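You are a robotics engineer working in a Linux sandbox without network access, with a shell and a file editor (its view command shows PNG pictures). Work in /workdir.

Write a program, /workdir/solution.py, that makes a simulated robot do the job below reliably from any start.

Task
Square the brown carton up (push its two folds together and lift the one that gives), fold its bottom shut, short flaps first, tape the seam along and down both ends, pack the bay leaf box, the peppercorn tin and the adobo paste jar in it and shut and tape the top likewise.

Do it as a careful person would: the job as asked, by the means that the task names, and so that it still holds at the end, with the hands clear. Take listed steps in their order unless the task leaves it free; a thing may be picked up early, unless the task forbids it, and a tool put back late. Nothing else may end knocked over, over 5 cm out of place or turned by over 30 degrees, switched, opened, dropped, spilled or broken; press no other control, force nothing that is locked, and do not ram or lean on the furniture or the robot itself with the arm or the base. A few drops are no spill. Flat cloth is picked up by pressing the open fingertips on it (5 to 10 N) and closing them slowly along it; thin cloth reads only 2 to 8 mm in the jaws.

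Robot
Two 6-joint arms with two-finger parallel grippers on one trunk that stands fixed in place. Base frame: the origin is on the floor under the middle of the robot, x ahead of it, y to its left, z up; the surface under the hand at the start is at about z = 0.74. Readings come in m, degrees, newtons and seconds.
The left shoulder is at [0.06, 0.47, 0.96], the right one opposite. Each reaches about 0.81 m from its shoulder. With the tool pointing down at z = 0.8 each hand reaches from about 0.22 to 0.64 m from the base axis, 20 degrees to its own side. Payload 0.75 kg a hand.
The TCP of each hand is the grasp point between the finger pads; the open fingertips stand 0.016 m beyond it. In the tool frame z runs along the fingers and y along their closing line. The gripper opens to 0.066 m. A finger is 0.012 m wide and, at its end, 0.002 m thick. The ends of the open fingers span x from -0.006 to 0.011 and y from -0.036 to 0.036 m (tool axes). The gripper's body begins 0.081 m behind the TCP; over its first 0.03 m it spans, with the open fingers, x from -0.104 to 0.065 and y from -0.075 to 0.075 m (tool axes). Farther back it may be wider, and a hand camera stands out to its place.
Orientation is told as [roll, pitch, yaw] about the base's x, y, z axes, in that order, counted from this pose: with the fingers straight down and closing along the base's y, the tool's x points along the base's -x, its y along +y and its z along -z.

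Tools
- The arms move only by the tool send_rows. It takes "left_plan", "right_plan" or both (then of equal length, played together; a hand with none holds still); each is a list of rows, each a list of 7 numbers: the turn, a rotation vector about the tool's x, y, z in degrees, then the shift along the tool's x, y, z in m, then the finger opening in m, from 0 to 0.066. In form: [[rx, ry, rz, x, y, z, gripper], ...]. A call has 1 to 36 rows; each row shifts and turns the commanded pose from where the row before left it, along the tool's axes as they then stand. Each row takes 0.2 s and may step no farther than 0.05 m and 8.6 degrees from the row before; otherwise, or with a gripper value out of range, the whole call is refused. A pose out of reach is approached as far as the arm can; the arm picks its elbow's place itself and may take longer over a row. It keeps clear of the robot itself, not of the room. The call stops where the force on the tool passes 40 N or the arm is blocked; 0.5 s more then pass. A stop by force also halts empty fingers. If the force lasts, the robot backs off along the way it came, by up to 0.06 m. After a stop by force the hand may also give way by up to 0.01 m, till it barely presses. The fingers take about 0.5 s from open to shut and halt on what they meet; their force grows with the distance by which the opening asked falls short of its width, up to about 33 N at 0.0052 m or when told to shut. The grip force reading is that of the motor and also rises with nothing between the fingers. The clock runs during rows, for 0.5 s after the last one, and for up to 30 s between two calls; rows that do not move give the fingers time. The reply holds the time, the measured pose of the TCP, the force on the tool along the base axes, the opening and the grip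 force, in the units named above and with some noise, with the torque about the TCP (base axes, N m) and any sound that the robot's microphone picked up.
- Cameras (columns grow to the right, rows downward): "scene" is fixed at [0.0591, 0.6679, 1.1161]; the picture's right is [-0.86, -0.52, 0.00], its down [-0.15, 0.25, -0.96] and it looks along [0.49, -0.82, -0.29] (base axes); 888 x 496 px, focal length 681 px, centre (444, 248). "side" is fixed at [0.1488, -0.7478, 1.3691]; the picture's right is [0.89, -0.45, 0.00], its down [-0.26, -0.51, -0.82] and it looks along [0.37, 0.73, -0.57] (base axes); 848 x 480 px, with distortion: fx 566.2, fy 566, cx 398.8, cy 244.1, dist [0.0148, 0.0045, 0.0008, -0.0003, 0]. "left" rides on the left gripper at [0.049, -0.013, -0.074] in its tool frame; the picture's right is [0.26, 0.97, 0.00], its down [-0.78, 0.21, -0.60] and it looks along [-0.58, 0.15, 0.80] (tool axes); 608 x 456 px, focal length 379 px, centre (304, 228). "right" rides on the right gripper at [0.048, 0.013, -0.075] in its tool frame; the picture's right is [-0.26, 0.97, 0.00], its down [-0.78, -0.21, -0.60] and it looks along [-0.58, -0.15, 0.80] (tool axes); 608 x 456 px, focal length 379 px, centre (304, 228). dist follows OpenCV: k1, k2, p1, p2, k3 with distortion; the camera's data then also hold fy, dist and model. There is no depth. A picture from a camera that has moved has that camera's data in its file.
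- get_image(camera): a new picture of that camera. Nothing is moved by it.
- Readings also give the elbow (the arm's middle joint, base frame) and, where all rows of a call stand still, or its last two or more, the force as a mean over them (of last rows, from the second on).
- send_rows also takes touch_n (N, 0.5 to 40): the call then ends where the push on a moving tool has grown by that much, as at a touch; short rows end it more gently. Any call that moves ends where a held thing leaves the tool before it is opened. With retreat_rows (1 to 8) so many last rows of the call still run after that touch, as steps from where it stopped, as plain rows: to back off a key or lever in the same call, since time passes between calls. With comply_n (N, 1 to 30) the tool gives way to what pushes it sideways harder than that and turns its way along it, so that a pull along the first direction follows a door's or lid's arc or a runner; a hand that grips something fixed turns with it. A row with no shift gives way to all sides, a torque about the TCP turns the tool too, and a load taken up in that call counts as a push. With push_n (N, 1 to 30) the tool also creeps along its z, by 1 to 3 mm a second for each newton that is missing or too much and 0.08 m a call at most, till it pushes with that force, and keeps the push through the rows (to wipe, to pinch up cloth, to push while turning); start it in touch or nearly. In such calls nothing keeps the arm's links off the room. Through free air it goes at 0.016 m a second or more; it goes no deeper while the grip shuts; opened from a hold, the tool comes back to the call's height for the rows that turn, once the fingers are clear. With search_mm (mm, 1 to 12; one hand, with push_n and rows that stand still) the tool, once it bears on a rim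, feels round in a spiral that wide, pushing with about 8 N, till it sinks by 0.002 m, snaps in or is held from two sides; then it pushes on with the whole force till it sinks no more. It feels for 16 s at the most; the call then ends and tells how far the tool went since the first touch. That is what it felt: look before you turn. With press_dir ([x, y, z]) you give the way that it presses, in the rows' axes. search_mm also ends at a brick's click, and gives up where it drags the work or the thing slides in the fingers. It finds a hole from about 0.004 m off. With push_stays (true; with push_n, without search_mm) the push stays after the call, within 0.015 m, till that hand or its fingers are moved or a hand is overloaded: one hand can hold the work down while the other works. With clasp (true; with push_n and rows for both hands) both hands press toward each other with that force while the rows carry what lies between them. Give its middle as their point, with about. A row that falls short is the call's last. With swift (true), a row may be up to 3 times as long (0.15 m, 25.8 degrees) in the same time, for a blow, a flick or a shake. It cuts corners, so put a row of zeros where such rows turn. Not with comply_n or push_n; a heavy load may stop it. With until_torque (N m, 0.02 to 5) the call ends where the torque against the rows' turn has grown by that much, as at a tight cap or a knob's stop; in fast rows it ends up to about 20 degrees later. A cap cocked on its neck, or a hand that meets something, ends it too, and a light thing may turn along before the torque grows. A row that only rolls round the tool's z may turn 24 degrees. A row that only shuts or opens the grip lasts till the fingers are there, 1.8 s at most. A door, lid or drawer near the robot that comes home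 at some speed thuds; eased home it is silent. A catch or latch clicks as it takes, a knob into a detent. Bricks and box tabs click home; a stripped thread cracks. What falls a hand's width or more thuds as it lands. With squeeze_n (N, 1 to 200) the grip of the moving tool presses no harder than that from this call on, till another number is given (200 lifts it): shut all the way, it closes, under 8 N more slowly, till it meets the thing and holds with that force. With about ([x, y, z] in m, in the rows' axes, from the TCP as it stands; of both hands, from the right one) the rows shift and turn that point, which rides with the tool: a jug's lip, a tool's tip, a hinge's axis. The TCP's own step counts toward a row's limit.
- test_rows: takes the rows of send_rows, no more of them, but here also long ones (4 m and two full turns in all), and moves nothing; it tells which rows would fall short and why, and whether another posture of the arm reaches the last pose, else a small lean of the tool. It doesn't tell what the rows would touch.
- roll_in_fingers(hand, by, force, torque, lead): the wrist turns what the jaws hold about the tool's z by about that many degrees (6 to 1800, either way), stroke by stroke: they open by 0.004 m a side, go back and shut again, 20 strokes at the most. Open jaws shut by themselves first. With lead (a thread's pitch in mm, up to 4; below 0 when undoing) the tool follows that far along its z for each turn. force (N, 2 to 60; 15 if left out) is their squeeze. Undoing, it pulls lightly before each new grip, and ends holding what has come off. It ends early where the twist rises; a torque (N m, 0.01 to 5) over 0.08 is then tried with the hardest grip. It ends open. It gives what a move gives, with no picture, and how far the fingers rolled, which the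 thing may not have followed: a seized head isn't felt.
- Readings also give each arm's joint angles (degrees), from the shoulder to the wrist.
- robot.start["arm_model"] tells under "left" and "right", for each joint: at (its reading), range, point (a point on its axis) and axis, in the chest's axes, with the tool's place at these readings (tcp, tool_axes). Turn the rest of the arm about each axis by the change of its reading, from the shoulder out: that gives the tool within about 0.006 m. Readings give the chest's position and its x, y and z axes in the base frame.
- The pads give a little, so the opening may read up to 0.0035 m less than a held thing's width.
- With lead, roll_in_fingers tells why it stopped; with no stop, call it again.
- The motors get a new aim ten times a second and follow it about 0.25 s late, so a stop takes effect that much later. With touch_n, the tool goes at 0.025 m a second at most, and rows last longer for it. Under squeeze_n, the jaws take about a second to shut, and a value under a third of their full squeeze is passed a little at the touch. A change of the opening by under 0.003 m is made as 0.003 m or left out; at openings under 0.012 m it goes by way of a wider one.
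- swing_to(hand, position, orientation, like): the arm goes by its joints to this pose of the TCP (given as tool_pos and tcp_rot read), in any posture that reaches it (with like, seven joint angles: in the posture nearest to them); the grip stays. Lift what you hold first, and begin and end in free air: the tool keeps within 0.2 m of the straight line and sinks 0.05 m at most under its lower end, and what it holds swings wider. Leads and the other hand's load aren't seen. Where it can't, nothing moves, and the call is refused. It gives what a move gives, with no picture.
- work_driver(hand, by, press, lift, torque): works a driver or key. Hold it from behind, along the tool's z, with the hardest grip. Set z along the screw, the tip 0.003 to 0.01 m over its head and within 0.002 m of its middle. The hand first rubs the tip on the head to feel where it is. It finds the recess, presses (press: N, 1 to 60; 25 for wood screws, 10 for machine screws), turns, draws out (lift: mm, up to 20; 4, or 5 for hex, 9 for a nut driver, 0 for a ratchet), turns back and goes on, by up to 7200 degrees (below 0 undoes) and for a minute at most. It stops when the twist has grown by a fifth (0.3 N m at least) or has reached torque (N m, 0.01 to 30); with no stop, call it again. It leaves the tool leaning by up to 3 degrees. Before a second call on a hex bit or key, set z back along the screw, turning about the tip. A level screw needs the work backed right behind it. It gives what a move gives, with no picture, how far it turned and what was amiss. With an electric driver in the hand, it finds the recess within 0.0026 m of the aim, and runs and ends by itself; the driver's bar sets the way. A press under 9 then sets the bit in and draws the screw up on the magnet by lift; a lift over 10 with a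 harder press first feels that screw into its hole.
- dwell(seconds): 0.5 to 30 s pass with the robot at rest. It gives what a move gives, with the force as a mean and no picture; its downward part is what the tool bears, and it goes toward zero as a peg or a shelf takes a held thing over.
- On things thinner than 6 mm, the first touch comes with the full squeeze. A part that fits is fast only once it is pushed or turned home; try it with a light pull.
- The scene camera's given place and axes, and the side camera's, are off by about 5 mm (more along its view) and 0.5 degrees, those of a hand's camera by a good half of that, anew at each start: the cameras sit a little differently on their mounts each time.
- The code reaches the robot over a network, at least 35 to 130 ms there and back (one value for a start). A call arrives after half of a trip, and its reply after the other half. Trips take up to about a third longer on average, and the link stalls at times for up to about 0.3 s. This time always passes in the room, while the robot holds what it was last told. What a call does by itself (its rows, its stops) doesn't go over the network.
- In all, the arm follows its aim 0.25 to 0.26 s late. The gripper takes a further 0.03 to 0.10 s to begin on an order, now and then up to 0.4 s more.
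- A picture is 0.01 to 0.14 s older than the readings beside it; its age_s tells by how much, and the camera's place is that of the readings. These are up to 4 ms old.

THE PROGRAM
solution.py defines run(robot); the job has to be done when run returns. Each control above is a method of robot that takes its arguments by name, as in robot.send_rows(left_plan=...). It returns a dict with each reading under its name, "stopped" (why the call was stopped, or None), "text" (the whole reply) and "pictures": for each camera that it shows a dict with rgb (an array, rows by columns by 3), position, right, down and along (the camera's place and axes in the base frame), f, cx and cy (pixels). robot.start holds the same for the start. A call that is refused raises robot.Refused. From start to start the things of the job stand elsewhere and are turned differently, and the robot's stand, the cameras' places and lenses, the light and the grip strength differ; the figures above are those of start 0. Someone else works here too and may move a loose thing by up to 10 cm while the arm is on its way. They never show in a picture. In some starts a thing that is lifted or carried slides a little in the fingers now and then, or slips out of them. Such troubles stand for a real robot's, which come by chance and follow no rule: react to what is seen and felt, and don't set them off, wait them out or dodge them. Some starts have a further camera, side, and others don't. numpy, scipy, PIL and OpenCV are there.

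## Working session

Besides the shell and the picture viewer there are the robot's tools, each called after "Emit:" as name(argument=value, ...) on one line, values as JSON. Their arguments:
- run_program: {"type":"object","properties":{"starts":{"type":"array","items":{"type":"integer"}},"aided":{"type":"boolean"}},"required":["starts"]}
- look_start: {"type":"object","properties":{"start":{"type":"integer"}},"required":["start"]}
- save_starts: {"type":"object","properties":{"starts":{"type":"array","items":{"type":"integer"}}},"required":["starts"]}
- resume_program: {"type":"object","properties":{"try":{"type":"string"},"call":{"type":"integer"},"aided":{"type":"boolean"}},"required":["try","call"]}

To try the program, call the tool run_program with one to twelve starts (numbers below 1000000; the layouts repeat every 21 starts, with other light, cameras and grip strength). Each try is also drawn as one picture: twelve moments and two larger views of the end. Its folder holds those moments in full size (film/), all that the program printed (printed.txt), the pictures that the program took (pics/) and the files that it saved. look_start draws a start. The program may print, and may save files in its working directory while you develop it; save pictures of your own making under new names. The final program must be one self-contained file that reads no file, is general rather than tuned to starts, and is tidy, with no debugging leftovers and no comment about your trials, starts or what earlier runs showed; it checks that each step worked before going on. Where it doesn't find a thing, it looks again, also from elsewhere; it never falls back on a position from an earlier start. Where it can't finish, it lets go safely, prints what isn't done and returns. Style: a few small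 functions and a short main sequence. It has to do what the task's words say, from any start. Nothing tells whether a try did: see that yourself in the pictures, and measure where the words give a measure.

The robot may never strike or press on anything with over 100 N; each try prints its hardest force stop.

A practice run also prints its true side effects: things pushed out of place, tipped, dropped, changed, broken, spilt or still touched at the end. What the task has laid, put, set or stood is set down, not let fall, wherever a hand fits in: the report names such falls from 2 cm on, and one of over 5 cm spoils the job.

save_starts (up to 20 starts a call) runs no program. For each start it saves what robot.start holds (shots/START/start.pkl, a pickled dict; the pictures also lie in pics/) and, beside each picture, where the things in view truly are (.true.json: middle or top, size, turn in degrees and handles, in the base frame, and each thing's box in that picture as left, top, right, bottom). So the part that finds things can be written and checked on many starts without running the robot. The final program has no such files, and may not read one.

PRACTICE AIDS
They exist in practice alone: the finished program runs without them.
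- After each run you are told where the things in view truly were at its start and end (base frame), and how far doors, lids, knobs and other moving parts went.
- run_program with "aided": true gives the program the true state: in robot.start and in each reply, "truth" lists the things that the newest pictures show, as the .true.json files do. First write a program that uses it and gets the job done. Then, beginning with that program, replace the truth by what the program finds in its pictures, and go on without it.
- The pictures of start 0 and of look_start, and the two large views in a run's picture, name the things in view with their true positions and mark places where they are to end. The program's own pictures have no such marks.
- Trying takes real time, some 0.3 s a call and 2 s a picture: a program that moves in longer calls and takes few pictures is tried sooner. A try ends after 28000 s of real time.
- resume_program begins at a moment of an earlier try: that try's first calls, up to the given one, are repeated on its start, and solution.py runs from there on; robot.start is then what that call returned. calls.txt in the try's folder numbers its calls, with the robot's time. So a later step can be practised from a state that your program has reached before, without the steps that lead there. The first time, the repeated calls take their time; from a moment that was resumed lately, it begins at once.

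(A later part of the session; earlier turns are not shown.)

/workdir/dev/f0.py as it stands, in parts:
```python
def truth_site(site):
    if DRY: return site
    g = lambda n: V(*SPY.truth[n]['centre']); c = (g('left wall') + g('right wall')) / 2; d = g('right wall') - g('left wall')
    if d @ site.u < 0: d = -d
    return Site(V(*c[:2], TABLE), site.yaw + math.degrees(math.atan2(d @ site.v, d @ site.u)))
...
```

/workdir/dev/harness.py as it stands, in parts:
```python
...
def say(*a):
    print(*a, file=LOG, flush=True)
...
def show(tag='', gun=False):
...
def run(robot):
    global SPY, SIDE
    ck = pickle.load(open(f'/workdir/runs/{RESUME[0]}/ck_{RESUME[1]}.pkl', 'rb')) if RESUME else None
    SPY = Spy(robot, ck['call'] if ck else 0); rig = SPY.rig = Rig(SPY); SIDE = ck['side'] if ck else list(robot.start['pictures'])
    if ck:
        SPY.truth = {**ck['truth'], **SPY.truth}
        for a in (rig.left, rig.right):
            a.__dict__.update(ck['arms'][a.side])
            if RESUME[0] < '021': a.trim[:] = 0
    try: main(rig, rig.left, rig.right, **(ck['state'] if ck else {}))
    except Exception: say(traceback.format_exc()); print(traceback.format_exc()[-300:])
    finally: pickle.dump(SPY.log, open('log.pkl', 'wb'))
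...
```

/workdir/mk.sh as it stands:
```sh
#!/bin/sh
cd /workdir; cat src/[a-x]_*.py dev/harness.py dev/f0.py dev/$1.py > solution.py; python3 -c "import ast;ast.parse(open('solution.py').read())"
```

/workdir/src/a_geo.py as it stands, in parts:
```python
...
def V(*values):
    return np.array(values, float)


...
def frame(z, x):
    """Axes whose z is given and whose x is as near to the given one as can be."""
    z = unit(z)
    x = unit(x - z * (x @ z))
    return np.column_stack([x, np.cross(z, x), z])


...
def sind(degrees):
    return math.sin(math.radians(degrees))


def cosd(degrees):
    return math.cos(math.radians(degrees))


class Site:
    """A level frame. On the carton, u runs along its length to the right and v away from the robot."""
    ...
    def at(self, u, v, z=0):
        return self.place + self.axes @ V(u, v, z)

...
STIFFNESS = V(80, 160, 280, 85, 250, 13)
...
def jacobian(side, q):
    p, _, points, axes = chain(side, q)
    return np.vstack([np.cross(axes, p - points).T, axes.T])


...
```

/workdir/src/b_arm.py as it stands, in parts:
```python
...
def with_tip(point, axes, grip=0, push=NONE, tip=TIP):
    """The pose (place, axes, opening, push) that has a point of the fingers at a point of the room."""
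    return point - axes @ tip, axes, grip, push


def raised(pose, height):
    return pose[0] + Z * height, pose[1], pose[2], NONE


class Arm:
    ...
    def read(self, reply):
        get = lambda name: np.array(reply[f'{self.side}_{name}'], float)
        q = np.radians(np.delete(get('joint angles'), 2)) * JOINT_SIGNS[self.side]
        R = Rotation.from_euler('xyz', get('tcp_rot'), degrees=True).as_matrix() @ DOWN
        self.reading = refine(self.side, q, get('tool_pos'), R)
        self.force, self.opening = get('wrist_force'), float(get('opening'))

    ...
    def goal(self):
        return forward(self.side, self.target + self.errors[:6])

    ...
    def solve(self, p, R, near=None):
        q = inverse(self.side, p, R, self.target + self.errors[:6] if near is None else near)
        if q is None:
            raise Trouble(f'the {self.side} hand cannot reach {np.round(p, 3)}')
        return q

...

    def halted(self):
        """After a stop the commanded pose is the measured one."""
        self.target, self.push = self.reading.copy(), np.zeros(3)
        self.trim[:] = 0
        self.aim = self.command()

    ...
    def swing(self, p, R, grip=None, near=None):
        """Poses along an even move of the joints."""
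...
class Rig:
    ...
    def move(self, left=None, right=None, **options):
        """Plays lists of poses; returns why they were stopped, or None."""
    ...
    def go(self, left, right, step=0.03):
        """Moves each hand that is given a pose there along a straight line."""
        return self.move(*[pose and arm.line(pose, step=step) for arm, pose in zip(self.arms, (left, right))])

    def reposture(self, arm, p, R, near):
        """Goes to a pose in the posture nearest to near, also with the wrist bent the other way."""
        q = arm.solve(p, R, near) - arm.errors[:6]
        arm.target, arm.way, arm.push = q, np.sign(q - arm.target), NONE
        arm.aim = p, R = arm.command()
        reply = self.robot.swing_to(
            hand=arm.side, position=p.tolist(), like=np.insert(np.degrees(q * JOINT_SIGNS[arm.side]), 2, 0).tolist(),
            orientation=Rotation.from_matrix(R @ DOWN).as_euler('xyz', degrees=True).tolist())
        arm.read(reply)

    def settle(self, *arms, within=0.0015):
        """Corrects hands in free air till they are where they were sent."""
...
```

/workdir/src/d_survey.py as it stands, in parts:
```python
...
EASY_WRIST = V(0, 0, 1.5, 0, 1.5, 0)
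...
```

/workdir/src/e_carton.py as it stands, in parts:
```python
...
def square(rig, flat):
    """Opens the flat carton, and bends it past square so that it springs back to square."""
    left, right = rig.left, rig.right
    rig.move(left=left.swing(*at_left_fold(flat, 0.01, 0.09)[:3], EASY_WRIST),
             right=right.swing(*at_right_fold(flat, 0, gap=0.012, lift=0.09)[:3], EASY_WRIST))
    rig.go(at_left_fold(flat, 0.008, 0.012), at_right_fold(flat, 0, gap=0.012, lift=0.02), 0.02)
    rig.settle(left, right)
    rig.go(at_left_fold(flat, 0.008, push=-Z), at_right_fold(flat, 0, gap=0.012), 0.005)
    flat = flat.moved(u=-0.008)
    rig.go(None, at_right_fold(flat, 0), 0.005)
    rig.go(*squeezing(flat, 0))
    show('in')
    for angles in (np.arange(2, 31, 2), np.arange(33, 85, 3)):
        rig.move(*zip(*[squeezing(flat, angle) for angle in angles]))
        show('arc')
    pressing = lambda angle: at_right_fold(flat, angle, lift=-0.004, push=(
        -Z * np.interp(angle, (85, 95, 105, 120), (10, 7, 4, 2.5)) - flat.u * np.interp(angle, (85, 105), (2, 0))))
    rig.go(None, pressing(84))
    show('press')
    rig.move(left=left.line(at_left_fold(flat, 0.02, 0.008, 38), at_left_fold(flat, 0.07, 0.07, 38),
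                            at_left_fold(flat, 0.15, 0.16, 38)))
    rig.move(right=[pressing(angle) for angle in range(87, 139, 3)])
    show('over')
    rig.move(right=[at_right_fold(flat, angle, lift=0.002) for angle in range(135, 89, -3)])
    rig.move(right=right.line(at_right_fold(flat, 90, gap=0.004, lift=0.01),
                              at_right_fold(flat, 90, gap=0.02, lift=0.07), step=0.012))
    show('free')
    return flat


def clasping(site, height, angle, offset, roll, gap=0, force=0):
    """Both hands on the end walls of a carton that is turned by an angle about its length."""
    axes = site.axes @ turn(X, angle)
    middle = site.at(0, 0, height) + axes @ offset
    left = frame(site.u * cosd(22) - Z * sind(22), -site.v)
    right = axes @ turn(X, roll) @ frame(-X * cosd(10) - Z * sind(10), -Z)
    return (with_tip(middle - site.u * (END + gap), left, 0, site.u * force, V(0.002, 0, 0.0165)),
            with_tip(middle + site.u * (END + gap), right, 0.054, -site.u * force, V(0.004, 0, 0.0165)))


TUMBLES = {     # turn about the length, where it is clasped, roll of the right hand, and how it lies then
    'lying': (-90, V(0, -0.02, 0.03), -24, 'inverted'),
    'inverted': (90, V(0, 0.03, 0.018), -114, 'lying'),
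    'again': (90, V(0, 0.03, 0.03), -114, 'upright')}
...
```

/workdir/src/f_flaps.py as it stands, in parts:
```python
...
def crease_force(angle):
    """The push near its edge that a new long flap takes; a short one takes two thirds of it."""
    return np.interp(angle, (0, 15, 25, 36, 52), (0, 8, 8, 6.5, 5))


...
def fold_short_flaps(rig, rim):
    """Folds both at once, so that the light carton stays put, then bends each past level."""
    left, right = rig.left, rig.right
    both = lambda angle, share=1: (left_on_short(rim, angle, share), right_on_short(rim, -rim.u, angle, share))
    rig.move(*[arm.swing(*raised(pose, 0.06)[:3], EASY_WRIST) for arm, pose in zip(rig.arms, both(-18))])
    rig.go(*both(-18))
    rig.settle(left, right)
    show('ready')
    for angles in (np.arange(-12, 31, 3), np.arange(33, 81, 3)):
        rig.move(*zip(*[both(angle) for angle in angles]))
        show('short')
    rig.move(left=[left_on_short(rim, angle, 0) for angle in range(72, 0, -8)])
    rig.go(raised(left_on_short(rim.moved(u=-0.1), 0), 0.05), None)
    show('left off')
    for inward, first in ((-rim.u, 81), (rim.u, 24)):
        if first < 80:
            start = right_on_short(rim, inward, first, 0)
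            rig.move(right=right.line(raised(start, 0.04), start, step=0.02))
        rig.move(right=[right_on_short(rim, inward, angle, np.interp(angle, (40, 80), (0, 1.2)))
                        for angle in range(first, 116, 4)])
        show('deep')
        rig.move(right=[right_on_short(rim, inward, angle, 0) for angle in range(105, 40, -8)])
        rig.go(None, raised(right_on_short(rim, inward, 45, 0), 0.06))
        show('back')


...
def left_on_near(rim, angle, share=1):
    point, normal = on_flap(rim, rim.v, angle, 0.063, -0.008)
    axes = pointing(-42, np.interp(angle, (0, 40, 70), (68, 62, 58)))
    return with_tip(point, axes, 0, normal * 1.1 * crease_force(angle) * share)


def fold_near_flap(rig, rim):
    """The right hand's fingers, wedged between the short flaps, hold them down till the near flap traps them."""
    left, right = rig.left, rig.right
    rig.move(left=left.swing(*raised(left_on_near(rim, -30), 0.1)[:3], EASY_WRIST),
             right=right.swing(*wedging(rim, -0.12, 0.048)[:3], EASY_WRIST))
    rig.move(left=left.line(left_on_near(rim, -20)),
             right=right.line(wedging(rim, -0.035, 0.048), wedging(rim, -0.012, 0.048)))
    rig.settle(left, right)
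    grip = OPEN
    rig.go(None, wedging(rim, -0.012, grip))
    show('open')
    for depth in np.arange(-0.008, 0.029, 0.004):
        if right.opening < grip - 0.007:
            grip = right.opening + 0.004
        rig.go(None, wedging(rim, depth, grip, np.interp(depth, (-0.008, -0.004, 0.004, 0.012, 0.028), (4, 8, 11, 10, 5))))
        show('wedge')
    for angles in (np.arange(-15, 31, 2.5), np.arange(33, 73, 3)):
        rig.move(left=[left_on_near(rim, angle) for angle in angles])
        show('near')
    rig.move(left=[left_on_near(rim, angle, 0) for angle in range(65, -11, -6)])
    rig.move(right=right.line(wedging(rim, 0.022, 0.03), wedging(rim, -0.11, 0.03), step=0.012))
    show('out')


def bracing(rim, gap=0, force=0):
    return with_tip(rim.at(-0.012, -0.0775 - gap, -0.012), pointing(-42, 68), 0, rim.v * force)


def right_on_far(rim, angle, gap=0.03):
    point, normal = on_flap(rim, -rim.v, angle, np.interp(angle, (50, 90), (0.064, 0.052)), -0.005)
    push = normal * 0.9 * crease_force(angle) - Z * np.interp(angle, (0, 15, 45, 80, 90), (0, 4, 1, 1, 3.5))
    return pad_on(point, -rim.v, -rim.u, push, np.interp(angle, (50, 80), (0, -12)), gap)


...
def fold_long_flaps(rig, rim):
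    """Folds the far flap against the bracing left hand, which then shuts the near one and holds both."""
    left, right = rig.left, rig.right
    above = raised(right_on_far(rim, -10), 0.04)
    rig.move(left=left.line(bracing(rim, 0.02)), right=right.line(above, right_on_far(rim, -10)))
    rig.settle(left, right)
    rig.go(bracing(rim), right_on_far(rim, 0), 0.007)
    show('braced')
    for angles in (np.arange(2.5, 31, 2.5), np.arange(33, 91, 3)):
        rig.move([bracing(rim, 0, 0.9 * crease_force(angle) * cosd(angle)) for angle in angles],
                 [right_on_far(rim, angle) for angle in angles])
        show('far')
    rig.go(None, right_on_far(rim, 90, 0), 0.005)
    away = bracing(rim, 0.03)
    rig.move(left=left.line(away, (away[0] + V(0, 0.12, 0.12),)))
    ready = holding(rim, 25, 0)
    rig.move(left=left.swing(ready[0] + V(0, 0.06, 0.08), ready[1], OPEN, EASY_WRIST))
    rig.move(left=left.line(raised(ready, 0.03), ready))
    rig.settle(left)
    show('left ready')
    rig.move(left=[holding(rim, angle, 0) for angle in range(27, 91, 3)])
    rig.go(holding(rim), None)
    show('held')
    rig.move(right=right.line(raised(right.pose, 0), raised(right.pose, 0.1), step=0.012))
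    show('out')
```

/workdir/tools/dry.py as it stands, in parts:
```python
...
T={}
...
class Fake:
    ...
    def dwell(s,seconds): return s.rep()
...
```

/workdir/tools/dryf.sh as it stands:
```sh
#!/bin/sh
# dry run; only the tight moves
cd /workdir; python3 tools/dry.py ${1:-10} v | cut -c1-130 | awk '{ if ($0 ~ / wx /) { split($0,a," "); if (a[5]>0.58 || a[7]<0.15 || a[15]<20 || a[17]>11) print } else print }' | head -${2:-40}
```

```bash
cd /workdir && cat > dev/e21.py <<'E'
RESUME = ('049_start10', 'sq')
def main(rig, L, R, **state):
    box = Site(*state['box'][1:]); first = True
    angle, offset, roll, after = TUMBLES['lying']
    for tilt, x, grip, F in ((12, 'v', 0, 10), (3, 'v', 0, 10), (32, 'v', 0, 10), (22, 'v', 0, 6), (22, 'v', 0.02, 10), (22, 'v', 0, 10), (10, 'z', 0, 10), (10, 'z', 0.03, 10)):
        def c(h, gap, F=0):
            l, r = clasping(box, 0.0785 + h, 0, offset, roll, gap, F); p = l[0] + l[1] @ V(0.002, 0, 0.0165)
            A = frame(box.u * cosd(tilt) - Z * sind(tilt), -box.v if x == 'v' else -Z)
            return with_tip(p, A, grip, l[3], V(0.002, grip / 2 * np.sign(A[2, 1]) * (x == 'v'), 0.0165)), r
        if first: rig.move(*[arm.swing(*raised(pose, 0.1)[:3], near) for arm, pose, near in zip(rig.arms, c(0, 0.06), (EASY_WRIST, V(0, 0, 1.5, 1.5, 1.5, 0)))]); first = False
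        rig.go(*c(0, 0.02)); rig.settle(L, R); rig.go(*c(0, 0), 0.007); rig.go(*c(0, 0, F)); z0 = L.at[0][2]
        rig.go(*c(0.014, 0, F), 0.005); T = SPY.truth
        say(tilt, x, grip, F, 'w', T['left wall']['now'], 'left', T['left wall']['centre'][2], 'right', T['right wall']['centre'][2], 'finger %.0f' % (1000 * (L.at[0][2] - z0)), (L.at[0] - L.goal[0]) * 1000, L.force)
        rig.go(*c(0, 0, F), 0.007); rig.go(*c(0, 0)); rig.go(*c(0, 0.02)); box = truth_site(box)
E
./mk.sh e21 && tools/dryf.sh
```

```text
10 10 z 0.03 10 w 78.8 left 0.818 right 0.817 finger 14 [ 0. -0.  0.] [-0.6 -0.7 -0.1] 61.30000000000003
```

Emit:
resume_program(try="049_start10", call=57, aided=true)

```text
start 10: the program ran to its end; ended at 196 s after 70 calls; force stops 0; side effects: parcel right is still touched; picture: runs/053_start10/film.png
truly, at the start (base frame, m): brown carton middle [0.423, -0.038, 0.742], turned -91.0 degrees; bay leaf box middle [0.579, 0.196, 0.762], turned -166.0 degrees; brown carton inside top [0.379, -0.037, 0.818], turned -91.0 degrees; peppercorn tin middle [0.565, 0.275, 0.764], turned -170.0 degrees; adobo paste jar middle [0.55, 0.353, 0.764], turned -170.0 degrees; pink tray middle [0.565, 0.275, 0.747], turned -170.0 degrees; brown carton left bottom flap middle [0.339, -0.001, 0.748], turned to 0.0 degrees (shut 90.0, open 0.0); brown carton front bottom flap middle [0.335, -0.036, 0.742], turned to 0.0 degrees (shut 90.0, open 0.0); brown carton left wall middle [0.424, -0.003, 0.748], turned to 2.0 degrees (shut 90.0, open 0.0); brown carton back bottom flap middle [0.332, -0.186, 0.751], turned to 0.0 degrees (shut 90.0, open 0.0); brown carton right bottom flap middle [0.335, -0.221, 0.744], turned to -0.0 degrees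 (shut 90.0, open 0.0); brown carton back wall middle [0.421, -0.188, 0.751], turned to 178.0 degrees (shut 90.0, open 0.0); brown carton left top flap middle [0.509, -0.004, 0.748], turned to 0.0 degrees (shut 90.0, open 0.0); brown carton right wall middle [0.42, -0.223, 0.744], turned to 2.0 degrees (shut 90.0, open 0.0); brown carton front top flap middle [0.512, -0.039, 0.742], turned to 0.0 degrees (shut 90.0, open 0.0); brown carton back top flap middle [0.51, -0.189, 0.751], turned to 0.0 degrees (shut 90.0, open 0.0)
truly, at the end (base frame, m): brown carton middle [0.419, -0.152, 0.742], turned -110.0 degrees; bay leaf box middle [0.579, 0.196, 0.762], turned -166.0 degrees; peppercorn tin middle [0.565, 0.275, 0.764], turned -170.0 degrees; adobo paste jar middle [0.55, 0.353, 0.764], turned -170.0 degrees; brown carton right wall middle [0.375, -0.268, 0.817], turned to 80.4 degrees (shut 90.0, open 0.0); brown carton left wall middle [0.453, -0.059, 0.818], turned to 80.4 degrees (shut 90.0, open 0.0); brown carton right bottom flap middle [0.296, -0.239, 0.817], turned to 0.0 degrees (shut 90.0, open 0.0); brown carton left bottom flap middle [0.374, -0.029, 0.818], turned to 0.0 degrees (shut 90.0, open 0.0); brown carton right top flap middle [0.455, -0.298, 0.817], turned to -0.0 degrees (shut 90.0, open 0.0); brown carton left top flap middle [0.533, -0.088, 0.818], turned to 0.0 degrees (shut 90.0, open 0.0); brown carton back wall middle [0.41, -0.175, 0.893], turned to 99.6 degrees (shut 90.0, open 0.0); brown carton back bottom flap middle [0.327, -0.144, 0.893], turned to 0.0 degrees (shut 90.0, open 0.0); brown carton back top flap middle [0.493, -0.206, 0.893], turned to 0.0 degrees (shut 90.0, open 0.0); brown carton front bottom flap middle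 [0.335, -0.121, 0.742], turned to 0.0 degrees (shut 90.0, open 0.0); brown carton front top flap middle [0.502, -0.183, 0.742], turned to 0.3 degrees (shut 90.0, open 0.0); red tape gun middle [0.456, -0.462, 0.769], turned -9.0 degrees
truly, parts that move: brown carton left bottom flap turns from 90 (shut) to 0 (open) degrees: 0 at the start, 0 to 0 on the way, 0 at the end; brown carton front bottom flap turns from 90 (shut) to 0 (open) degrees: 0 at the start, 0 to 0 on the way, 0 at the end; brown carton left wall turns from 90 (shut) to 0 (open) degrees: 2 at the start, 2 to 90.3 on the way, 80.4 at the end; brown carton back bottom flap turns from 90 (shut) to 0 (open) degrees: 0 at the start, 0 to 0 on the way, 0 at the end; brown carton right bottom flap turns from 90 (shut) to 0 (open) degrees: -0 at the start, -0 to -0 on the way, 0 at the end; brown carton back wall turns from 90 (shut) to 0 (open) degrees: 178 at the start, 89.7 to 178 on the way, 99.6 at the end; brown carton left top flap turns from 90 (shut) to 0 (open) degrees: 0 at the start, 0 to 0 on the way, 0 at the end; brown carton right wall turns from 90 (shut) to 0 (open) degrees: 2 at the start, 2 to 90.3 on the way, 80.4 at the end
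```

```bash
cd /workdir && ./lg start 170
```

```text
runs/053_start10
12 v 0 10 w 89.0 left 0.831 right 0.831 finger 14 [-0.6696 -1.3375 -1.3445] [ 8.8  1.5 -9.8]
3 v 0 10 w 90.3 left 0.831 right 0.83 finger 13 [ 0.7334 -0.1505 -0.9167] [  9.5   0.8 -11.1]
32 v 0 10 w 78.7 left 0.818 right 0.829 finger 17 [ 4.0029 -1.6102  3.2045] [ 1.9  5.6 -5.3]
22 v 0 6 w 78.5 left 0.818 right 0.831 finger 14 [ 0.9016 -1.1301  0.8281] [ 4.2  1.4 -6.2]
22 v 0.02 10 w 76.5 left 0.818 right 0.832 finger 20 [ 1.5615 -2.4988  5.1425] [11.1  1.3 -4.5]
22 v 0 10 w 79.6 left 0.818 right 0.832 finger 20 [ 1.0011 -1.7155  4.8237] [13.4 -1.1 -5.2]
10 z 0 10 w 87.5 left 0.831 right 0.826 finger 13 [ 1.4341  0.8462 -0.2941] [15.2 -2.2 -9.1]
10 z 0.03 10 w 88.7 left 0.829 right 0.83 finger 12 [ 0.8891 -1.2401 -1.4783] [16.8 -2.7 -9. ]
```

```bash
cd /workdir && python3 - <<'E'
s=open('src/e_carton.py').read()
s=s.replace("""    show('over')
""","""    rig.wait(6)
    show('over')
""").replace("site.u * cosd(22) - Z * sind(22)","site.u * cosd(12) - Z * sind(12)")
open('src/e_carton.py','w').write(s)
s=open('src/f_flaps.py').read()
s=s.replace("""        show('deep')
""","""        rig.wait(6)
        show('deep')
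""")
open('src/f_flaps.py','w').write(s)
s=open('src/b_arm.py').read()
s=s.replace('''    def reposture(''','''    def wait(self, seconds):
        reply = self.robot.dwell(seconds=seconds)
        for arm in self.arms:
            arm.read(reply)

    def reposture(''')
open('src/b_arm.py','w').write(s)
s=open('dev/harness.py').read()
s=s.replace("say(traceback.format_exc()); print(traceback.format_exc()[-300:])","say(*[l for l in traceback.format_exc().split('\\n') if 'File' in l or 'Error' in l or 'Trouble' in l][-5:])")
open('dev/harness.py','w').write(s)
E
sed -i "s/^RESUME = .*/RESUME = ('049_start10', 'slid'); STOP = 'b_held'/" dev/e20.py; ./mk.sh e20 && tools/dryf.sh
```

```text
79 735 r span 0.582 wx 0.42 wz 1.19 79>54 0>-0 89>92 41>52 min|j5| 89 jump 8
10 CHECKPOINT t_down2 345 599.9000000000001
```

Emit:
resume_program(try="049_start10", call=39, aided=true)

```text
start 10: the program ran to its end; ended at 273 s after 91 calls; force stops 0; side effects: parcel back is still touched; parcel left is still touched; parcel left bottom is still touched; picture: runs/054_start10/film.png
truly, at the start (base frame, m): brown carton middle [0.423, -0.038, 0.742], turned -91.0 degrees; bay leaf box middle [0.579, 0.196, 0.762], turned -166.0 degrees; brown carton inside top [0.379, -0.037, 0.818], turned -91.0 degrees; peppercorn tin middle [0.565, 0.275, 0.764], turned -170.0 degrees; adobo paste jar middle [0.55, 0.353, 0.764], turned -170.0 degrees; pink tray middle [0.565, 0.275, 0.747], turned -170.0 degrees; brown carton left bottom flap middle [0.339, -0.001, 0.748], turned to 0.0 degrees (shut 90.0, open 0.0); brown carton front bottom flap middle [0.335, -0.036, 0.742], turned to 0.0 degrees (shut 90.0, open 0.0); brown carton left wall middle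 [0.424, -0.003, 0.748], turned to 2.0 degrees (shut 90.0, open 0.0); brown carton back bottom flap middle [0.332, -0.186, 0.751], turned to 0.0 degrees (shut 90.0, open 0.0); brown carton right bottom flap middle [0.335, -0.221, 0.744], turned to -0.0 degrees (shut 90.0, open 0.0); brown carton back wall middle [0.421, -0.188, 0.751], turned to 178.0 degrees (shut 90.0, open 0.0); brown carton left top flap middle [0.509, -0.004, 0.748], turned to 0.0 degrees (shut 90.0, open 0.0); brown carton right wall middle [0.42, -0.223, 0.744], turned to 2.0 degrees (shut 90.0, open 0.0); brown carton front top flap middle [0.512, -0.039, 0.742], turned to 0.0 degrees (shut 90.0, open 0.0); brown carton back top flap middle [0.51, -0.189, 0.751], turned to 0.0 degrees (shut 90.0, open 0.0)
truly, at the end (base frame, m): brown carton middle [0.273, -0.15, 0.904], turned -108.0 degrees; bay leaf box middle [0.579, 0.196, 0.762], turned -166.0 degrees; brown carton inside top [0.352, -0.149, 0.945], turned -108.0 degrees; peppercorn tin middle [0.565, 0.275, 0.764], turned -170.0 degrees; adobo paste jar middle [0.55, 0.353, 0.764], turned -170.0 degrees; brown carton left bottom flap middle [0.372, -0.092, 0.871], turned to 148.8 degrees (shut 90.0, open 0.0); brown carton left wall middle [0.376, -0.084, 0.849], turned to 88.7 degrees (shut 90.0, open 0.0); brown carton back wall middle [0.42, -0.196, 0.913], turned to 91.3 degrees (shut 90.0, open 0.0); brown carton back bottom flap middle [0.437, -0.152, 0.988], turned to -12.1 degrees (shut 90.0, open 0.0); brown carton left top flap middle [0.367, -0.129, 0.777], turned to 0.2 degrees (shut 90.0, open 0.0); brown carton front bottom flap middle [0.287, -0.105, 0.979], turned to 6.4 degrees (shut 90.0, open 0.0); brown carton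 back top flap middle [0.409, -0.243, 0.838], turned to 1.3 degrees (shut 90.0, open 0.0); brown carton right bottom flap middle [0.334, -0.203, 1.001], turned to 68.1 degrees (shut 90.0, open 0.0); brown carton right wall middle [0.317, -0.263, 0.968], turned to 88.7 degrees (shut 90.0, open 0.0); brown carton right top flap middle [0.307, -0.308, 0.897], turned to 0.0 degrees (shut 90.0, open 0.0); brown carton front top flap middle [0.265, -0.198, 0.829], turned to 2.5 degrees (shut 90.0, open 0.0)
truly, parts that move: brown carton left bottom flap turns from 90 (shut) to 0 (open) degrees: 0 at the start, 0 to 148.8 on the way, 148.8 at the end; brown carton front bottom flap turns from 90 (shut) to 0 (open) degrees: 0 at the start, 0 to 25 on the way, 6.4 at the end; brown carton left wall turns from 90 (shut) to 0 (open) degrees: 2 at the start, 2 to 135 on the way, 88.7 at the end; brown carton back bottom flap turns from 90 (shut) to 0 (open) degrees: 0 at the start, -33.9 to 7.9 on the way, -12.1 at the end; brown carton right bottom flap turns from 90 (shut) to 0 (open) degrees: -0 at the start, -0 to 116.9 on the way, 68.1 at the end; brown carton back wall turns from 90 (shut) to 0 (open) degrees: 178 at the start, 45 to 178 on the way, 91.3 at the end; brown carton left top flap turns from 90 (shut) to 0 (open) degrees: 0 at the start, 0 to 0.2 on the way, 0.2 at the end; brown carton right wall turns from 90 (shut) to 0 (open) degrees: 2 at the start, 2 to 135 on the way, 88.7 at the end
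```

```bash
cd /workdir && ./lg start 150
```

```text
runs/054_start10
[47] in t=92 l:e-1/-4/2 F-0/17/5 r:e-1/5/0 F-9/-15/5 o66 w 2.0 b 0/-0/0/0 t 0/-0/0/0 402/-100/742 -95/0
[48] arc t=96 l:e-1/-5/2 F-3/11/5 r:e-2/0/-1 F-2/-9/-6 o66 w 30.0 b 0/-0/0/0 t 0/-0/0/0 401/-103/743 -95/0
[49] arc t=100 l:e1/-1/3 F6/-2/-3 r:e2/2/6 F-6/-7/10 o66 w 85.2 b 0/-0/0/0 t 0/-0/0/0 404/-99/745 -94/1
[50] press t=101 l:e1/-1/3 F6/-3/-4 r:e2/2/7 F-4/-5/26 o66 w 85.4 b 0/-0/0/0 t 0/-0/0/0 404/-99/745 -94/2
[53] over t=114 l:e-1/4/-2 F4/-3/-5 r:e4/1/14 F-8/-11/21 o66 w 135.0 b 0/-0/0/0 t 0/-0/0/0 407/-96/742 -94/0
[55] free t=120 l:e-1/3/-2 F3/-1/-3 r:e-2/2/-2 F1/1/-6 o66 w 90.8 b 0/-0/0/0 t 0/-0/0/0 400/-101/742 -94/0
[58] seen t=124 l:e2/0/-0 F1/-3/-4 o66 r:e-0/2/0 F8/2/2 o66 w 90.8 b 0/-0/0/0 t 0/-0/0/0 400/-101/742 -94/0
      box [ 0.3995 -0.1005] -93.8 off [3. 1.] 0.2
CHECKPOINT sq 59
[62] beside t=131 l:e1/-0/-0 F-6/3/4 r:e-1/-0/-0 F-6/0/5 o54 w 90.8 b 0/-0/0/0 t 0/-0/0/0 400/-101/742 -94/0
[64] clasp t=133 l:e2/-2/-1 F-6/13/3 r:e1/0/-2 F-3/-9/3 o54 w 89.3 b 0/-0/0/0 t 0/-0/0/0 400/-102/742 -94/0
[65] turned t=139 l:e1/-1/-3 F-9/17/2 r:e0/1/-1 F-8/-6/4 o54 w 90.2 b 0/-0/0/0 t 0/-0/0/0 333/-172/906 -98/89
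[66] down t=141 l:e2/-1/3 F-3/14/5 r:e0/0/2 F-8/-7/10 o54 w 90.7 b 0/-0/0/0 t 0/-0/0/0 333/-173/869 -98/90
[69] free t=145 l:e-1/-3/-1 F12/-9/-4 r:e0/-1/-3 F5/-1/-7 o54 w 89.5 b 0/-0/0/0 t 0/-0/0/0 334/-172/866 -98/90
[72] seen t=150 l:e1/-2/1 F6/-11/2 o66 r:e2/-2/-3 F7/-3/3 o66 w 89.5 b 0/-0/0/0 t 0/-0/1/0 334/-172/866 -98/90
      box [ 0.4095 -0.1835] -98.5 off [ 4. -0.] -0.5
CHECKPOINT inv 73
[76] ready t=157 l:e0/-1/0 F11/-11/-4 r:e0/-1/-0 F10/5/2 o30 w 89.5 b 0/-0/0/0 t 0/-0/1/0 334/-172/866 -98/90
[77] short t=160 l:e3/2/-2 F-9/15/4 r:e0/-3/-1 F-7/-8/2 o30 w 89.4 b 27/29/0/0 t 0/-0/1/0 333/-177/866 -98/90
[78] short t=164 l:e-0/-3/1 F-1/3/5 r:e-0/0/-2 F3/3/8 o30 w 88.9 b 83/80/0/0 t 0/-0/2/-1 333/-177/866 -98/90
[80] left off t=168 l:e-1/0/-1 F10/-7/-2 r:e-1/-0/-3 F1/1/6 o30 w 89.0 b 41/81/0/0 t 0/-0/2/-1 333/-178/866 -98/90
[82] deep t=177 l:e-2/0/-1 F7/-4/-2 r:e-1/-1/-5 F-0/1/5 o30 w 89.0 b 41/117/0/0 t 0/-0/2/-0 332/-179/866 -98/90
[84] back t=180 l:e-3/1/-0 F6/-4/-2 r:e1/-2/-0 F0/-0/-5 o30 w 88.7 b 41/69/0/0 t 0/-0/1/0 333/-180/866 -98/90
[87] deep t=194 l:e-3/1/1 F4/-3/-2 r:e1/-4/-5 F2/-0/6 o30 w 88.7 b 118/69/0/0 t 0/-0/1/0 333/-180/866 -98/90
[89] back t=198 l:e-3/1/2 F3/-3/-1 r:e-1/-1/-3 F-13/-13/-7 o30 w 88.5 b 69/69/0/0 t 0/-0/1/0 334/-177/866 -98/90
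[92] seen t=201 l:e1/-2/5 F5/-8/-0 o66 r:e2/-0/-0 F8/-1/3 o66 w 88.5 b 69/69/0/0 t 0/-0/1/0 334/-177/866 -98/90
      box [ 0.4095 -0.1895] -98.0 off [6. 1.] 0.5
CHECKPOINT b_short 93
[99] open t=211 l:e1/-1/1 F-2/10/3 r:e1/1/-0 F3/1/4 o66 w 88.3 b 69/69/0/0 t 0/-0/1/0 334/-177/866 -98/90
[100] wedge t=212 l:e1/-1/1 F-2/9/2 r:e1/0/-1 F1/0/8 o64 w 88.2 b 71/72/0/0 t 0/-0/1/0 333/-178/866 -98/90
[101] wedge t=213 l:e1/-1/1 F-2/9/2 r:e1/0/-2 F4/2/13 o61 w 88.3 b 76/76/0/0 t 0/-0/1/0 333/-178/866 -98/90
[102] wedge t=213 l:e1/-1/1 F-2/8/3 r:e1/1/-4 F3/3/14 o58 w 88.3 b 80/81/0/0 t 0/-0/1/0 334/-178/866 -98/90
[103] wedge t=215 l:e1/-1/1 F-2/8/2 r:e-1/-0/-14 F2/2/6 o56 w 88.4 b 91/91/0/0 t 0/-0/1/-0 332/-180/866 -98/90
[104] wedge t=216 l:e1/-1/1 F-2/7/2 r:e-1/-1/-12 F2/1/8 o56 w 88.5 b 93/93/0/-0 t 0/-0/1/-0 331/-180/866 -98/90
[105] wedge t=216 l:e1/-1/1 F-2/7/2 r:e-0/-1/-9 F2/0/10 o56 w 88.5 b 94/94/0/0 t 0/-0/0/0 332/-180/866 -98/90
[106] wedge t=217 l:e1/-1/1 F-2/7/1 r:e1/-1/-7 F7/5/15 o56 w 88.3 b 95/95/0/0 t 0/-0/0/1 333/-180/866 -98/90
[107] wedge t=218 l:e1/-1/1 F-1/7/1 r:e2/-1/-3 F5/3/15 o56 w 88.1 b 95/95/0/1 t 0/-0/0/2 334/-180/866 -98/90
[108] wedge t=219 l:e1/-2/1 F-2/5/2 r:e3/-1/-0 F8/4/15 o56 w 88.0 b 96/96/0/1 t 0/-0/0/3 336/-179/866 -98/90
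[109] wedge t=219 l:e1/-2/1 F-2/6/2 r:e4/-1/3 F6/2/16 o56 w 87.9 b 96/96/0/2 t 0/-0/0/3 336/-179/866 -98/90
[110] near t=224 l:e-8/-6/-9 F-10/14/4 r:e8/-2/3 F8/4/14 o57 w 88.1 b 96/98/20/4 t 0/-0/0/3 340/-180/870 -98/91
[111] near t=227 l:e-40/-22/5 F-11/10/13 r:e11/-5/3 F9/2/11 o57 w 89.0 b 95/97/25/4 t 0/-0/-0/11 343/-188/866 -96/90
[113] out t=234 l:e1/-1/-0 F3/-14/-2 r:e-0/-1/3 F-14/-9/-7 o30 w 89.3 b 76/70/9/0 t 0/-0/-0/2 330/-187/866 -96/90
CHECKPOINT b_near 113
[116] braced t=239 l:e-3/-3/-1 F-3/11/2 r:e-1/0/-0 F16/10/3 o30 w 89.3 b 76/70/9/1 t 0/-0/-0/2 330/-187/866 -97/90
[117] far t=242 l:e-13/-8/-1 F-9/8/5 r:e13/-12/6 F22/6/12 o32 w 90.0 b 70/70/7/8 t 0/-0/6/0 320/-191/866 -99/90
[118] far t=247 l:e-42/-19/-3 F-9/10/2 r:e15/-15/-2 F10/-1/11 o31 w 89.9 b 69/69/7/2 t 0/-0/4/-4 291/-197/866 -97/90
[124] left ready t=256 l:e1/0/0 F8/-10/-3 o66 r:e6/-12/-2 F-3/-6/10 o2 w 89.5 b 69/68/6/-6 t 0/-0/1/-3 281/-187/875 -99/93
[126] held t=263 l:e-3/0/-21 F-0/-0/15 o66 r:e6/-11/-2 F-1/-5/11 o2 w 87.2 b 128/68/6/-9 t 0/-0/1/3 283/-182/866 -98/90
[127] out t=265 l:e-6/-7/-6 F0/-5/20 o66 r:e-13/14/-20 F-18/-5/-30 o4 w 86.0 b 137/68/6/-34 t 0/-0/-0/1 289/-198/898 -101/69
[129] seen t=272 l:e0/9/-46 F1/1/3 o66 r:e0/1/-2 F8/-2/3 o66 w 88.7 b 149/68/6/-12 t 0/0/2/1 273/-150/904 -108/87
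      box [ 0.3465 -0.1735] -108.2 off [-16. -62.] -11.8
CHECKPOINT b_held 130
```

```bash
cd /workdir && python3 - <<'E'
s=open('src/b_arm.py').read()
s=s.replace('''    def halted(self):''','''    def shortfall(self):
        """The further push that would bring the hand to its goal against a steady resistance."""
        J = jacobian(self.side, self.target)[:3]
        return np.linalg.solve(J / STIFFNESS @ J.T, self.goal[0] - self.at[0])

    def halted(self):''')
s=s.replace('''    def wait(self''','''    def follow(self, stages, firmness=(V(1, 1, 1), V(1, 1, 1))):
        """Takes both hands through pairs of poses, and adapts their push to what resists them."""
        extras = np.zeros((2, 3))
        for poses in stages:
            for _ in range(3):
                self.go(*[pose and (*pose[:3], pose[3] + extra) for pose, extra in zip(poses, extras)], 0.007)
                misses = [0]
                for arm, pose, extra, firm in zip(self.arms, poses, extras, firmness):
                    if pose:
                        extra += 0.5 * firm * arm.shortfall()
                        extra *= min(1, 9 / (np.linalg.norm(extra) + 1e-9))
                        misses.append(np.linalg.norm(firm * (arm.goal[0] - arm.at[0])))
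                show('follow ' + str(extras.round().astype(int).tolist()))
                if max(misses) < 0.005:
                    break

    def wait(self''')
open('src/b_arm.py','w').write(s)
s=open('src/f_flaps.py').read()
s=s.replace('''    for angles in (np.arange(-15, 31, 2.5), np.arange(33, 73, 3)):
        rig.move(left=[left_on_near(rim, angle) for angle in angles])
        show('near')
''','''    wedged = right.pose
    rig.follow([(left_on_near(rim, angle), wedged) for angle in (0, 5, 10, 15, 20, 26, 33, 40, 48, 56, 64, 72)],
               (V(1, 1, 1), V(1, 1, 0)))
    rig.wait(2)
''').replace('''    rig.move(left=[left_on_near(rim, angle, 0) for angle in range(65, -11, -6)])
''','''    rig.move([left_on_near(rim, angle, 0) for angle in range(65, -11, -6)], [wedged])
''').replace('''    rig.go(bracing(rim), right_on_far(rim, 0), 0.007)
    show('braced')
    for angles in (np.arange(2.5, 31, 2.5), np.arange(33, 91, 3)):
        rig.move([bracing(rim, 0, 0.9 * crease_force(angle) * cosd(angle)) for angle in angles],
                 [right_on_far(rim, angle) for angle in angles])
        show('far')
''','''    rig.follow([(bracing(rim, 0, 0.9 * crease_force(angle) * cosd(angle)), right_on_far(rim, angle))
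                for angle in (0, 5, 10, 15, 22, 30, 40, 50, 60, 70, 80)])
    rig.go(bracing(rim), right_on_far(rim, 90), 0.007)
''')
open('src/f_flaps.py','w').write(s)
E
sed -i "s/^RESUME = .*/RESUME = ('054_start10', 'b_short'); STOP = 'b_held'/" dev/e20.py; ./mk.sh e20 && tools/dryf.sh
```

```text
10 CHECKPOINT t_down2 390 514.0999999999996
```

Emit:
resume_program(try="054_start10", call=93, aided=true)

```text
start 10: the program ran to its end; ended at 295 s after 73 calls; force stops 0; side effects: parcel back bottom is still touched; parcel front bottom is still touched; picture: runs/055_start10/film.png
truly, at the start (base frame, m): brown carton middle [0.423, -0.038, 0.742], turned -91.0 degrees; bay leaf box middle [0.579, 0.196, 0.762], turned -166.0 degrees; brown carton inside top [0.379, -0.037, 0.818], turned -91.0 degrees; peppercorn tin middle [0.565, 0.275, 0.764], turned -170.0 degrees; adobo paste jar middle [0.55, 0.353, 0.764], turned -170.0 degrees; pink tray middle [0.565, 0.275, 0.747], turned -170.0 degrees; brown carton left bottom flap middle [0.339, -0.001, 0.748], turned to 0.0 degrees (shut 90.0, open 0.0); brown carton front bottom flap middle [0.335, -0.036, 0.742], turned to 0.0 degrees (shut 90.0, open 0.0); brown carton left wall middle [0.424, -0.003, 0.748], turned to 2.0 degrees (shut 90.0, open 0.0); brown carton back bottom flap middle [0.332, -0.186, 0.751], turned to 0.0 degrees (shut 90.0, open 0.0); brown carton right bottom flap middle [0.335, -0.221, 0.744], turned to -0.0 degrees (shut 90.0, open 0.0); brown carton back wall middle [0.421, -0.188, 0.751], turned to 178.0 degrees (shut 90.0, open 0.0); brown carton left top flap middle [0.509, -0.004, 0.748], turned to 0.0 degrees (shut 90.0, open 0.0); brown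 carton right wall middle [0.42, -0.223, 0.744], turned to 2.0 degrees (shut 90.0, open 0.0); brown carton front top flap middle [0.512, -0.039, 0.742], turned to 0.0 degrees (shut 90.0, open 0.0); brown carton back top flap middle [0.51, -0.189, 0.751], turned to 0.0 degrees (shut 90.0, open 0.0)
truly, at the end (base frame, m): brown carton middle [0.341, -0.182, 0.866], turned -100.0 degrees; bay leaf box middle [0.579, 0.196, 0.762], turned -166.0 degrees; brown carton inside top [0.417, -0.195, 0.911], turned -100.0 degrees; peppercorn tin middle [0.565, 0.275, 0.764], turned -170.0 degrees; adobo paste jar middle [0.55, 0.353, 0.764], turned -170.0 degrees; brown carton left bottom flap middle [0.429, -0.123, 0.913], turned to 90.0 degrees (shut 90.0, open 0.0); brown carton left wall middle [0.436, -0.085, 0.866], turned to 89.6 degrees (shut 90.0, open 0.0); brown carton front bottom flap middle [0.379, -0.188, 0.917], turned to 90.3 degrees (shut 90.0, open 0.0); brown carton back bottom flap middle [0.455, -0.202, 0.919], turned to 86.4 degrees (shut 90.0, open 0.0); brown carton back wall middle [0.492, -0.209, 0.866], turned to 90.4 degrees (shut 90.0, open 0.0); brown carton left top flap middle [0.435, -0.085, 0.781], turned to 0.0 degrees (shut 90.0, open 0.0); brown carton right bottom flap middle [0.405, -0.268, 0.913], turned to 90.0 degrees (shut 90.0, open 0.0); brown carton front top flap middle [0.34, -0.182, 0.778], turned to -1.6 degrees (shut 90.0, open 0.0); brown carton back top flap middle [0.488, -0.208, 0.778], turned to 6.7 degrees (shut 90.0, open 0.0); brown carton right wall middle [0.398, -0.306, 0.866], turned to 89.6 degrees (shut 90.0, open 0.0); brown carton right top flap middle [0.398, -0.306, 0.781], turned to -0.0 degrees (shut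 90.0, open 0.0)
truly, parts that move: brown carton left bottom flap turns from 90 (shut) to 0 (open) degrees: 0 at the start, 0 to 117.9 on the way, 90 at the end; brown carton front bottom flap turns from 90 (shut) to 0 (open) degrees: 0 at the start, 0 to 90.3 on the way, 90.3 at the end; brown carton left wall turns from 90 (shut) to 0 (open) degrees: 2 at the start, 2 to 135 on the way, 89.6 at the end; brown carton back bottom flap turns from 90 (shut) to 0 (open) degrees: 0 at the start, -0.1 to 90.3 on the way, 86.4 at the end; brown carton right bottom flap turns from 90 (shut) to 0 (open) degrees: -0 at the start, -0 to 90 on the way, 90 at the end; brown carton back wall turns from 90 (shut) to 0 (open) degrees: 178 at the start, 45 to 178 on the way, 90.4 at the end; brown carton left top flap turns from 90 (shut) to 0 (open) degrees: 0 at the start, 0 to 0 on the way, 0 at the end; brown carton right wall turns from 90 (shut) to 0 (open) degrees: 2 at the start, 2 to 135 on the way, 89.6 at the end
```

```bash
cd /workdir && ./lg start 170 | grep -v wedge
```

```text
runs/055_start10
[99] open t=211 l:e-1/0/-2 F3/-16/-4 r:e1/0/1 F14/9/1 o66 w 88.3 b 69/69/0/0 t 0/-0/1/0 334/-178/866 -98/90
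[110] follow [[0, 1, 0], [-1, -1, 0]] t=221 l:e-0/-0/-2 F-3/10/1 r:e3/-1/3 F7/5/17 o56 w 87.8 b 96/69/0/1 t 0/-0/1/2 336/-178/866 -98/90
[111] follow [[0, 1, 0], [-3, -2, 0]] t=222 l:e2/1/-1 F-5/12/2 r:e4/-1/3 F9/4/18 o56 w 87.8 b 96/69/5/2 t 0/-0/1/2 336/-178/867 -98/90
[112] follow [[-1, 2, 1], [-6, -3, 0]] t=222 l:e3/1/-1 F-7/12/2 r:e4/-1/3 F7/2/17 o56 w 87.8 b 96/69/10/2 t 0/-0/1/2 337/-178/867 -98/90
[113] follow [[-3, 5, 1], [-8, -4, 0]] t=223 l:e4/1/-4 F-10/13/3 r:e5/-1/3 F12/4/16 o56 w 87.7 b 96/69/15/3 t 0/-0/1/2 337/-178/868 -98/91
[114] follow [[-4, 8, 2], [-8, -4, 0]] t=224 l:e4/1/-5 F-7/8/2 r:e5/-1/3 F11/4/16 o56 w 87.7 b 96/69/16/3 t 0/-0/1/2 337/-178/869 -98/91
[115] follow [[-4, 8, 1], [-8, -4, 0]] t=225 l:e4/-0/-4 F-4/-3/2 r:e5/-1/3 F13/6/18 o56 w 87.8 b 97/69/16/3 t 0/-0/1/2 337/-178/869 -98/91
[116] follow [[-3, 5, 2], [-8, -4, 0]] t=226 l:e0/1/-4 F-10/12/3 r:e5/-1/3 F12/6/17 o56 w 87.8 b 97/69/17/3 t 0/-0/1/2 337/-178/869 -98/91
[117] follow [[-2, 6, 3], [-8, -4, 0]] t=226 l:e-6/-2/-5 F-10/14/4 r:e5/-1/3 F13/6/17 o56 w 87.8 b 97/69/19/3 t 0/-0/1/2 337/-178/869 -98/91
[118] follow [[-3, 7, 3], [-8, -4, 0]] t=227 l:e-4/-2/-5 F-10/11/3 r:e5/-1/3 F12/6/18 o56 w 87.8 b 97/69/21/3 t 0/-0/1/2 337/-178/869 -98/91
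[119] follow [[-3, 8, 3], [-8, -4, 0]] t=228 l:e-2/-2/-2 F-9/11/2 r:e5/-1/3 F12/5/17 o56 w 87.8 b 97/69/21/3 t 0/-0/1/2 337/-178/869 -98/91
[120] follow [[-3, 8, 2], [-8, -4, 0]] t=229 l:e-5/-3/1 F-10/13/5 r:e4/-1/3 F11/5/16 o56 w 87.8 b 97/69/26/3 t 0/-0/1/2 337/-178/868 -98/91
[121] follow [[-3, 8, 2], [-8, -4, 0]] t=230 l:e-4/-3/-1 F-8/7/6 r:e4/-1/3 F11/4/17 o56 w 87.8 b 96/69/28/2 t 0/-0/1/3 337/-178/867 -98/90
[122] follow [[-3, 8, 1], [-8, -4, 0]] t=231 l:e-4/-3/-1 F-7/3/7 r:e4/-1/3 F8/3/16 o56 w 87.8 b 96/69/28/2 t 0/-0/1/3 337/-178/867 -98/90
[123] follow [[-3, 8, 1], [-8, -4, 0]] t=232 l:e-4/-3/-1 F-8/11/6 r:e4/-1/3 F8/3/15 o56 w 87.8 b 96/69/36/2 t 0/-0/1/3 337/-178/866 -98/90
[124] follow [[-3, 8, 1], [-8, -4, 0]] t=232 l:e-4/-3/-1 F-6/5/7 r:e4/-1/3 F8/2/16 o56 w 87.8 b 96/69/37/2 t 0/-0/1/3 337/-178/866 -98/90
[125] follow [[-3, 8, 1], [-8, -4, 0]] t=233 l:e-4/-3/-2 F-6/2/8 r:e4/-1/3 F7/2/16 o56 w 87.8 b 96/69/37/2 t 0/-0/1/3 337/-178/866 -98/90
[126] follow [[-3, 8, 1], [-8, -4, 0]] t=234 l:e-5/-3/-1 F-7/8/7 r:e4/-1/3 F8/3/18 o56 w 87.8 b 96/69/46/2 t 0/-0/1/3 337/-178/866 -98/90
[127] follow [[-3, 8, 1], [-8, -4, 0]] t=235 l:e-4/-3/-2 F-5/9/6 r:e4/-1/3 F6/2/16 o56 w 87.8 b 96/69/48/2 t 0/-0/1/3 337/-178/866 -98/90
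[128] follow [[-3, 8, 1], [-8, -4, 0]] t=236 l:e-3/-3/-2 F-7/7/6 r:e4/-1/3 F6/2/15 o56 w 87.8 b 96/69/48/2 t 0/-0/1/3 337/-178/866 -98/90
[129] follow [[-3, 8, 1], [-8, -4, 0]] t=237 l:e-4/-3/-2 F-6/9/6 r:e4/-1/3 F5/1/16 o56 w 87.8 b 96/69/57/2 t 0/-0/1/3 336/-178/866 -98/90
[130] follow [[-3, 8, 1], [-8, -4, 0]] t=237 l:e-4/-3/-3 F-5/9/5 r:e3/-1/3 F4/-0/16 o56 w 87.9 b 96/69/58/2 t 0/-0/1/3 336/-178/866 -98/90
[131] follow [[-3, 8, 1], [-8, -4, 0]] t=238 l:e-4/-3/-3 F-3/-4/7 r:e3/-1/3 F5/1/16 o56 w 87.9 b 96/69/58/2 t 0/-0/2/3 336/-178/866 -98/90
[132] follow [[-3, 8, 1], [-8, -4, 0]] t=239 l:e-5/-3/-3 F-6/8/5 r:e3/-1/3 F5/1/17 o56 w 87.9 b 96/69/68/2 t 0/-0/2/2 336/-178/866 -98/90
[133] follow [[-3, 8, 2], [-8, -4, 0]] t=240 l:e-5/-2/-4 F-5/10/6 r:e3/-1/3 F5/2/17 o56 w 87.9 b 96/69/69/2 t 0/-0/2/2 336/-178/866 -98/90
[134] follow [[-3, 8, 2], [-8, -4, 0]] t=241 l:e-5/-2/-4 F-7/9/5 r:e3/-1/3 F6/2/16 o56 w 87.9 b 96/69/70/2 t 0/-0/2/2 336/-178/866 -98/90
[135] follow [[-1, 2, 2], [-8, -4, 0]] t=242 l:e16/10/-10 F-4/14/4 r:e3/-1/3 F5/1/16 o56 w 87.9 b 96/69/87/2 t 0/-0/2/2 335/-178/866 -98/90
[136] follow [[-2, 3, 3], [-8, -4, 0]] t=243 l:e8/4/-8 F-1/-0/5 r:e2/-1/3 F5/0/17 o56 w 87.9 b 96/69/85/2 t 0/-0/2/2 335/-178/866 -98/90
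[137] follow [[-4, 6, 5], [-8, -3, 0]] t=244 l:e3/1/-7 F1/-5/4 r:e2/-1/3 F8/3/17 o56 w 87.9 b 96/69/83/2 t 0/-0/2/2 335/-178/866 -98/90
[140] out t=252 l:e-1/0/-2 F2/-14/-4 r:e-0/0/3 F-14/-9/-6 o30 w 87.8 b 88/69/45/2 t 0/-0/2/1 334/-178/866 -98/90
CHECKPOINT b_near 140
[144] follow [[0, 0, 0], [-1, -1, 0]] t=259 l:e-3/-1/1 F-3/11/2 r:e0/1/1 F16/10/3 o30 w 87.8 b 88/69/45/2 t 0/-0/1/1 334/-178/866 -99/90
[145] follow [[-1, 3, 0], [-2, -1, 0]] t=260 l:e-2/-1/-0 F-5/8/3 r:e1/-1/0 F17/10/5 o30 w 87.8 b 88/69/45/6 t 0/-0/1/1 335/-178/866 -99/90
[146] follow [[-2, 7, 1], [-1, 0, 0]] t=261 l:e-1/-1/-1 F-9/11/3 r:e0/-1/-0 F18/9/7 o30 w 88.2 b 88/69/44/12 t 0/-0/1/1 335/-179/866 -99/90
[147] follow [[-3, 8, 1], [0, 0, 0]] t=261 l:e0/-1/0 F-8/8/3 r:e-1/-0/-1 F15/5/6 o30 w 88.7 b 88/69/43/20 t 0/-0/0/1 336/-179/866 -100/90
[148] follow [[-3, 8, 1], [1, 1, 1]] t=263 l:e1/-1/-0 F-6/1/1 r:e-1/-0/-2 F16/7/7 o30 w 89.1 b 87/69/43/27 t 0/-0/0/1 337/-179/866 -100/90
[149] follow [[-3, 8, 1], [0, 0, 1]] t=264 l:e1/-1/0 F-5/-2/2 r:e1/-0/-2 F18/9/5 o30 w 89.5 b 87/69/43/34 t 0/-0/0/1 337/-180/866 -100/90
[150] follow [[-3, 8, 1], [-2, 0, 1]] t=265 l:e1/-1/-0 F-5/-1/1 r:e3/-2/0 F17/8/4 o30 w 89.7 b 86/69/43/41 t 0/-0/0/1 337/-181/866 -101/90
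[151] follow [[-3, 8, 1], [-3, 0, 1]] t=266 l:e-1/-1/-1 F-4/5/0 r:e2/-2/1 F17/8/5 o30 w 89.7 b 87/69/43/49 t 0/-0/1/1 335/-181/866 -101/89
[152] follow [[-3, 8, 2], [0, 1, 1]] t=266 l:e-2/-2/-2 F-2/4/2 r:e-2/-0/-1 F-6/-8/0 o30 w 89.7 b 88/69/43/62 t 0/-0/3/1 334/-180/866 -101/90
[153] follow [[-3, 8, 2], [1, 1, 1]] t=268 l:e-0/-1/-1 F-2/-6/0 r:e-2/2/-1 F-8/-9/2 o30 w 89.8 b 88/69/43/73 t 0/-0/2/2 336/-179/866 -101/90
[154] follow [[-3, 8, 2], [2, 2, 1]] t=268 l:e1/-0/-1 F-1/2/0 r:e-3/2/0 F-11/-8/4 o29 w 89.8 b 89/69/43/81 t 0/-0/1/2 337/-179/866 -101/90
[160] left ready t=279 l:e0/1/-1 F11/-14/-1 o66 r:e-3/0/-1 F-8/-5/10 w 89.6 b 90/69/42/90 t 0/-0/-2/7 341/-182/866 -100/90
[162] held t=285 l:e2/-1/-1 F2/-3/23 o66 r:e-2/0/-1 F-6/-4/10 w 89.6 b 90/69/90/90 t 0/-0/-2/7 342/-182/866 -100/90
[163] out t=288 l:e4/1/-1 F2/-0/23 o66 r:e-2/0/3 F-14/-9/-7 w 89.6 b 90/69/90/87 t 0/-0/-2/7 341/-182/866 -100/90
[165] seen t=294 l:e5/1/-1 F-0/0/24 o66 r:e2/1/2 F8/-2/3 o66 w 89.6 b 90/90/90/86 t 0/-0/-2/7 341/-182/866 -100/90
      box [ 0.417  -0.1955] -99.8 off [2. 8.] -1.3
CHECKPOINT b_held 166
```

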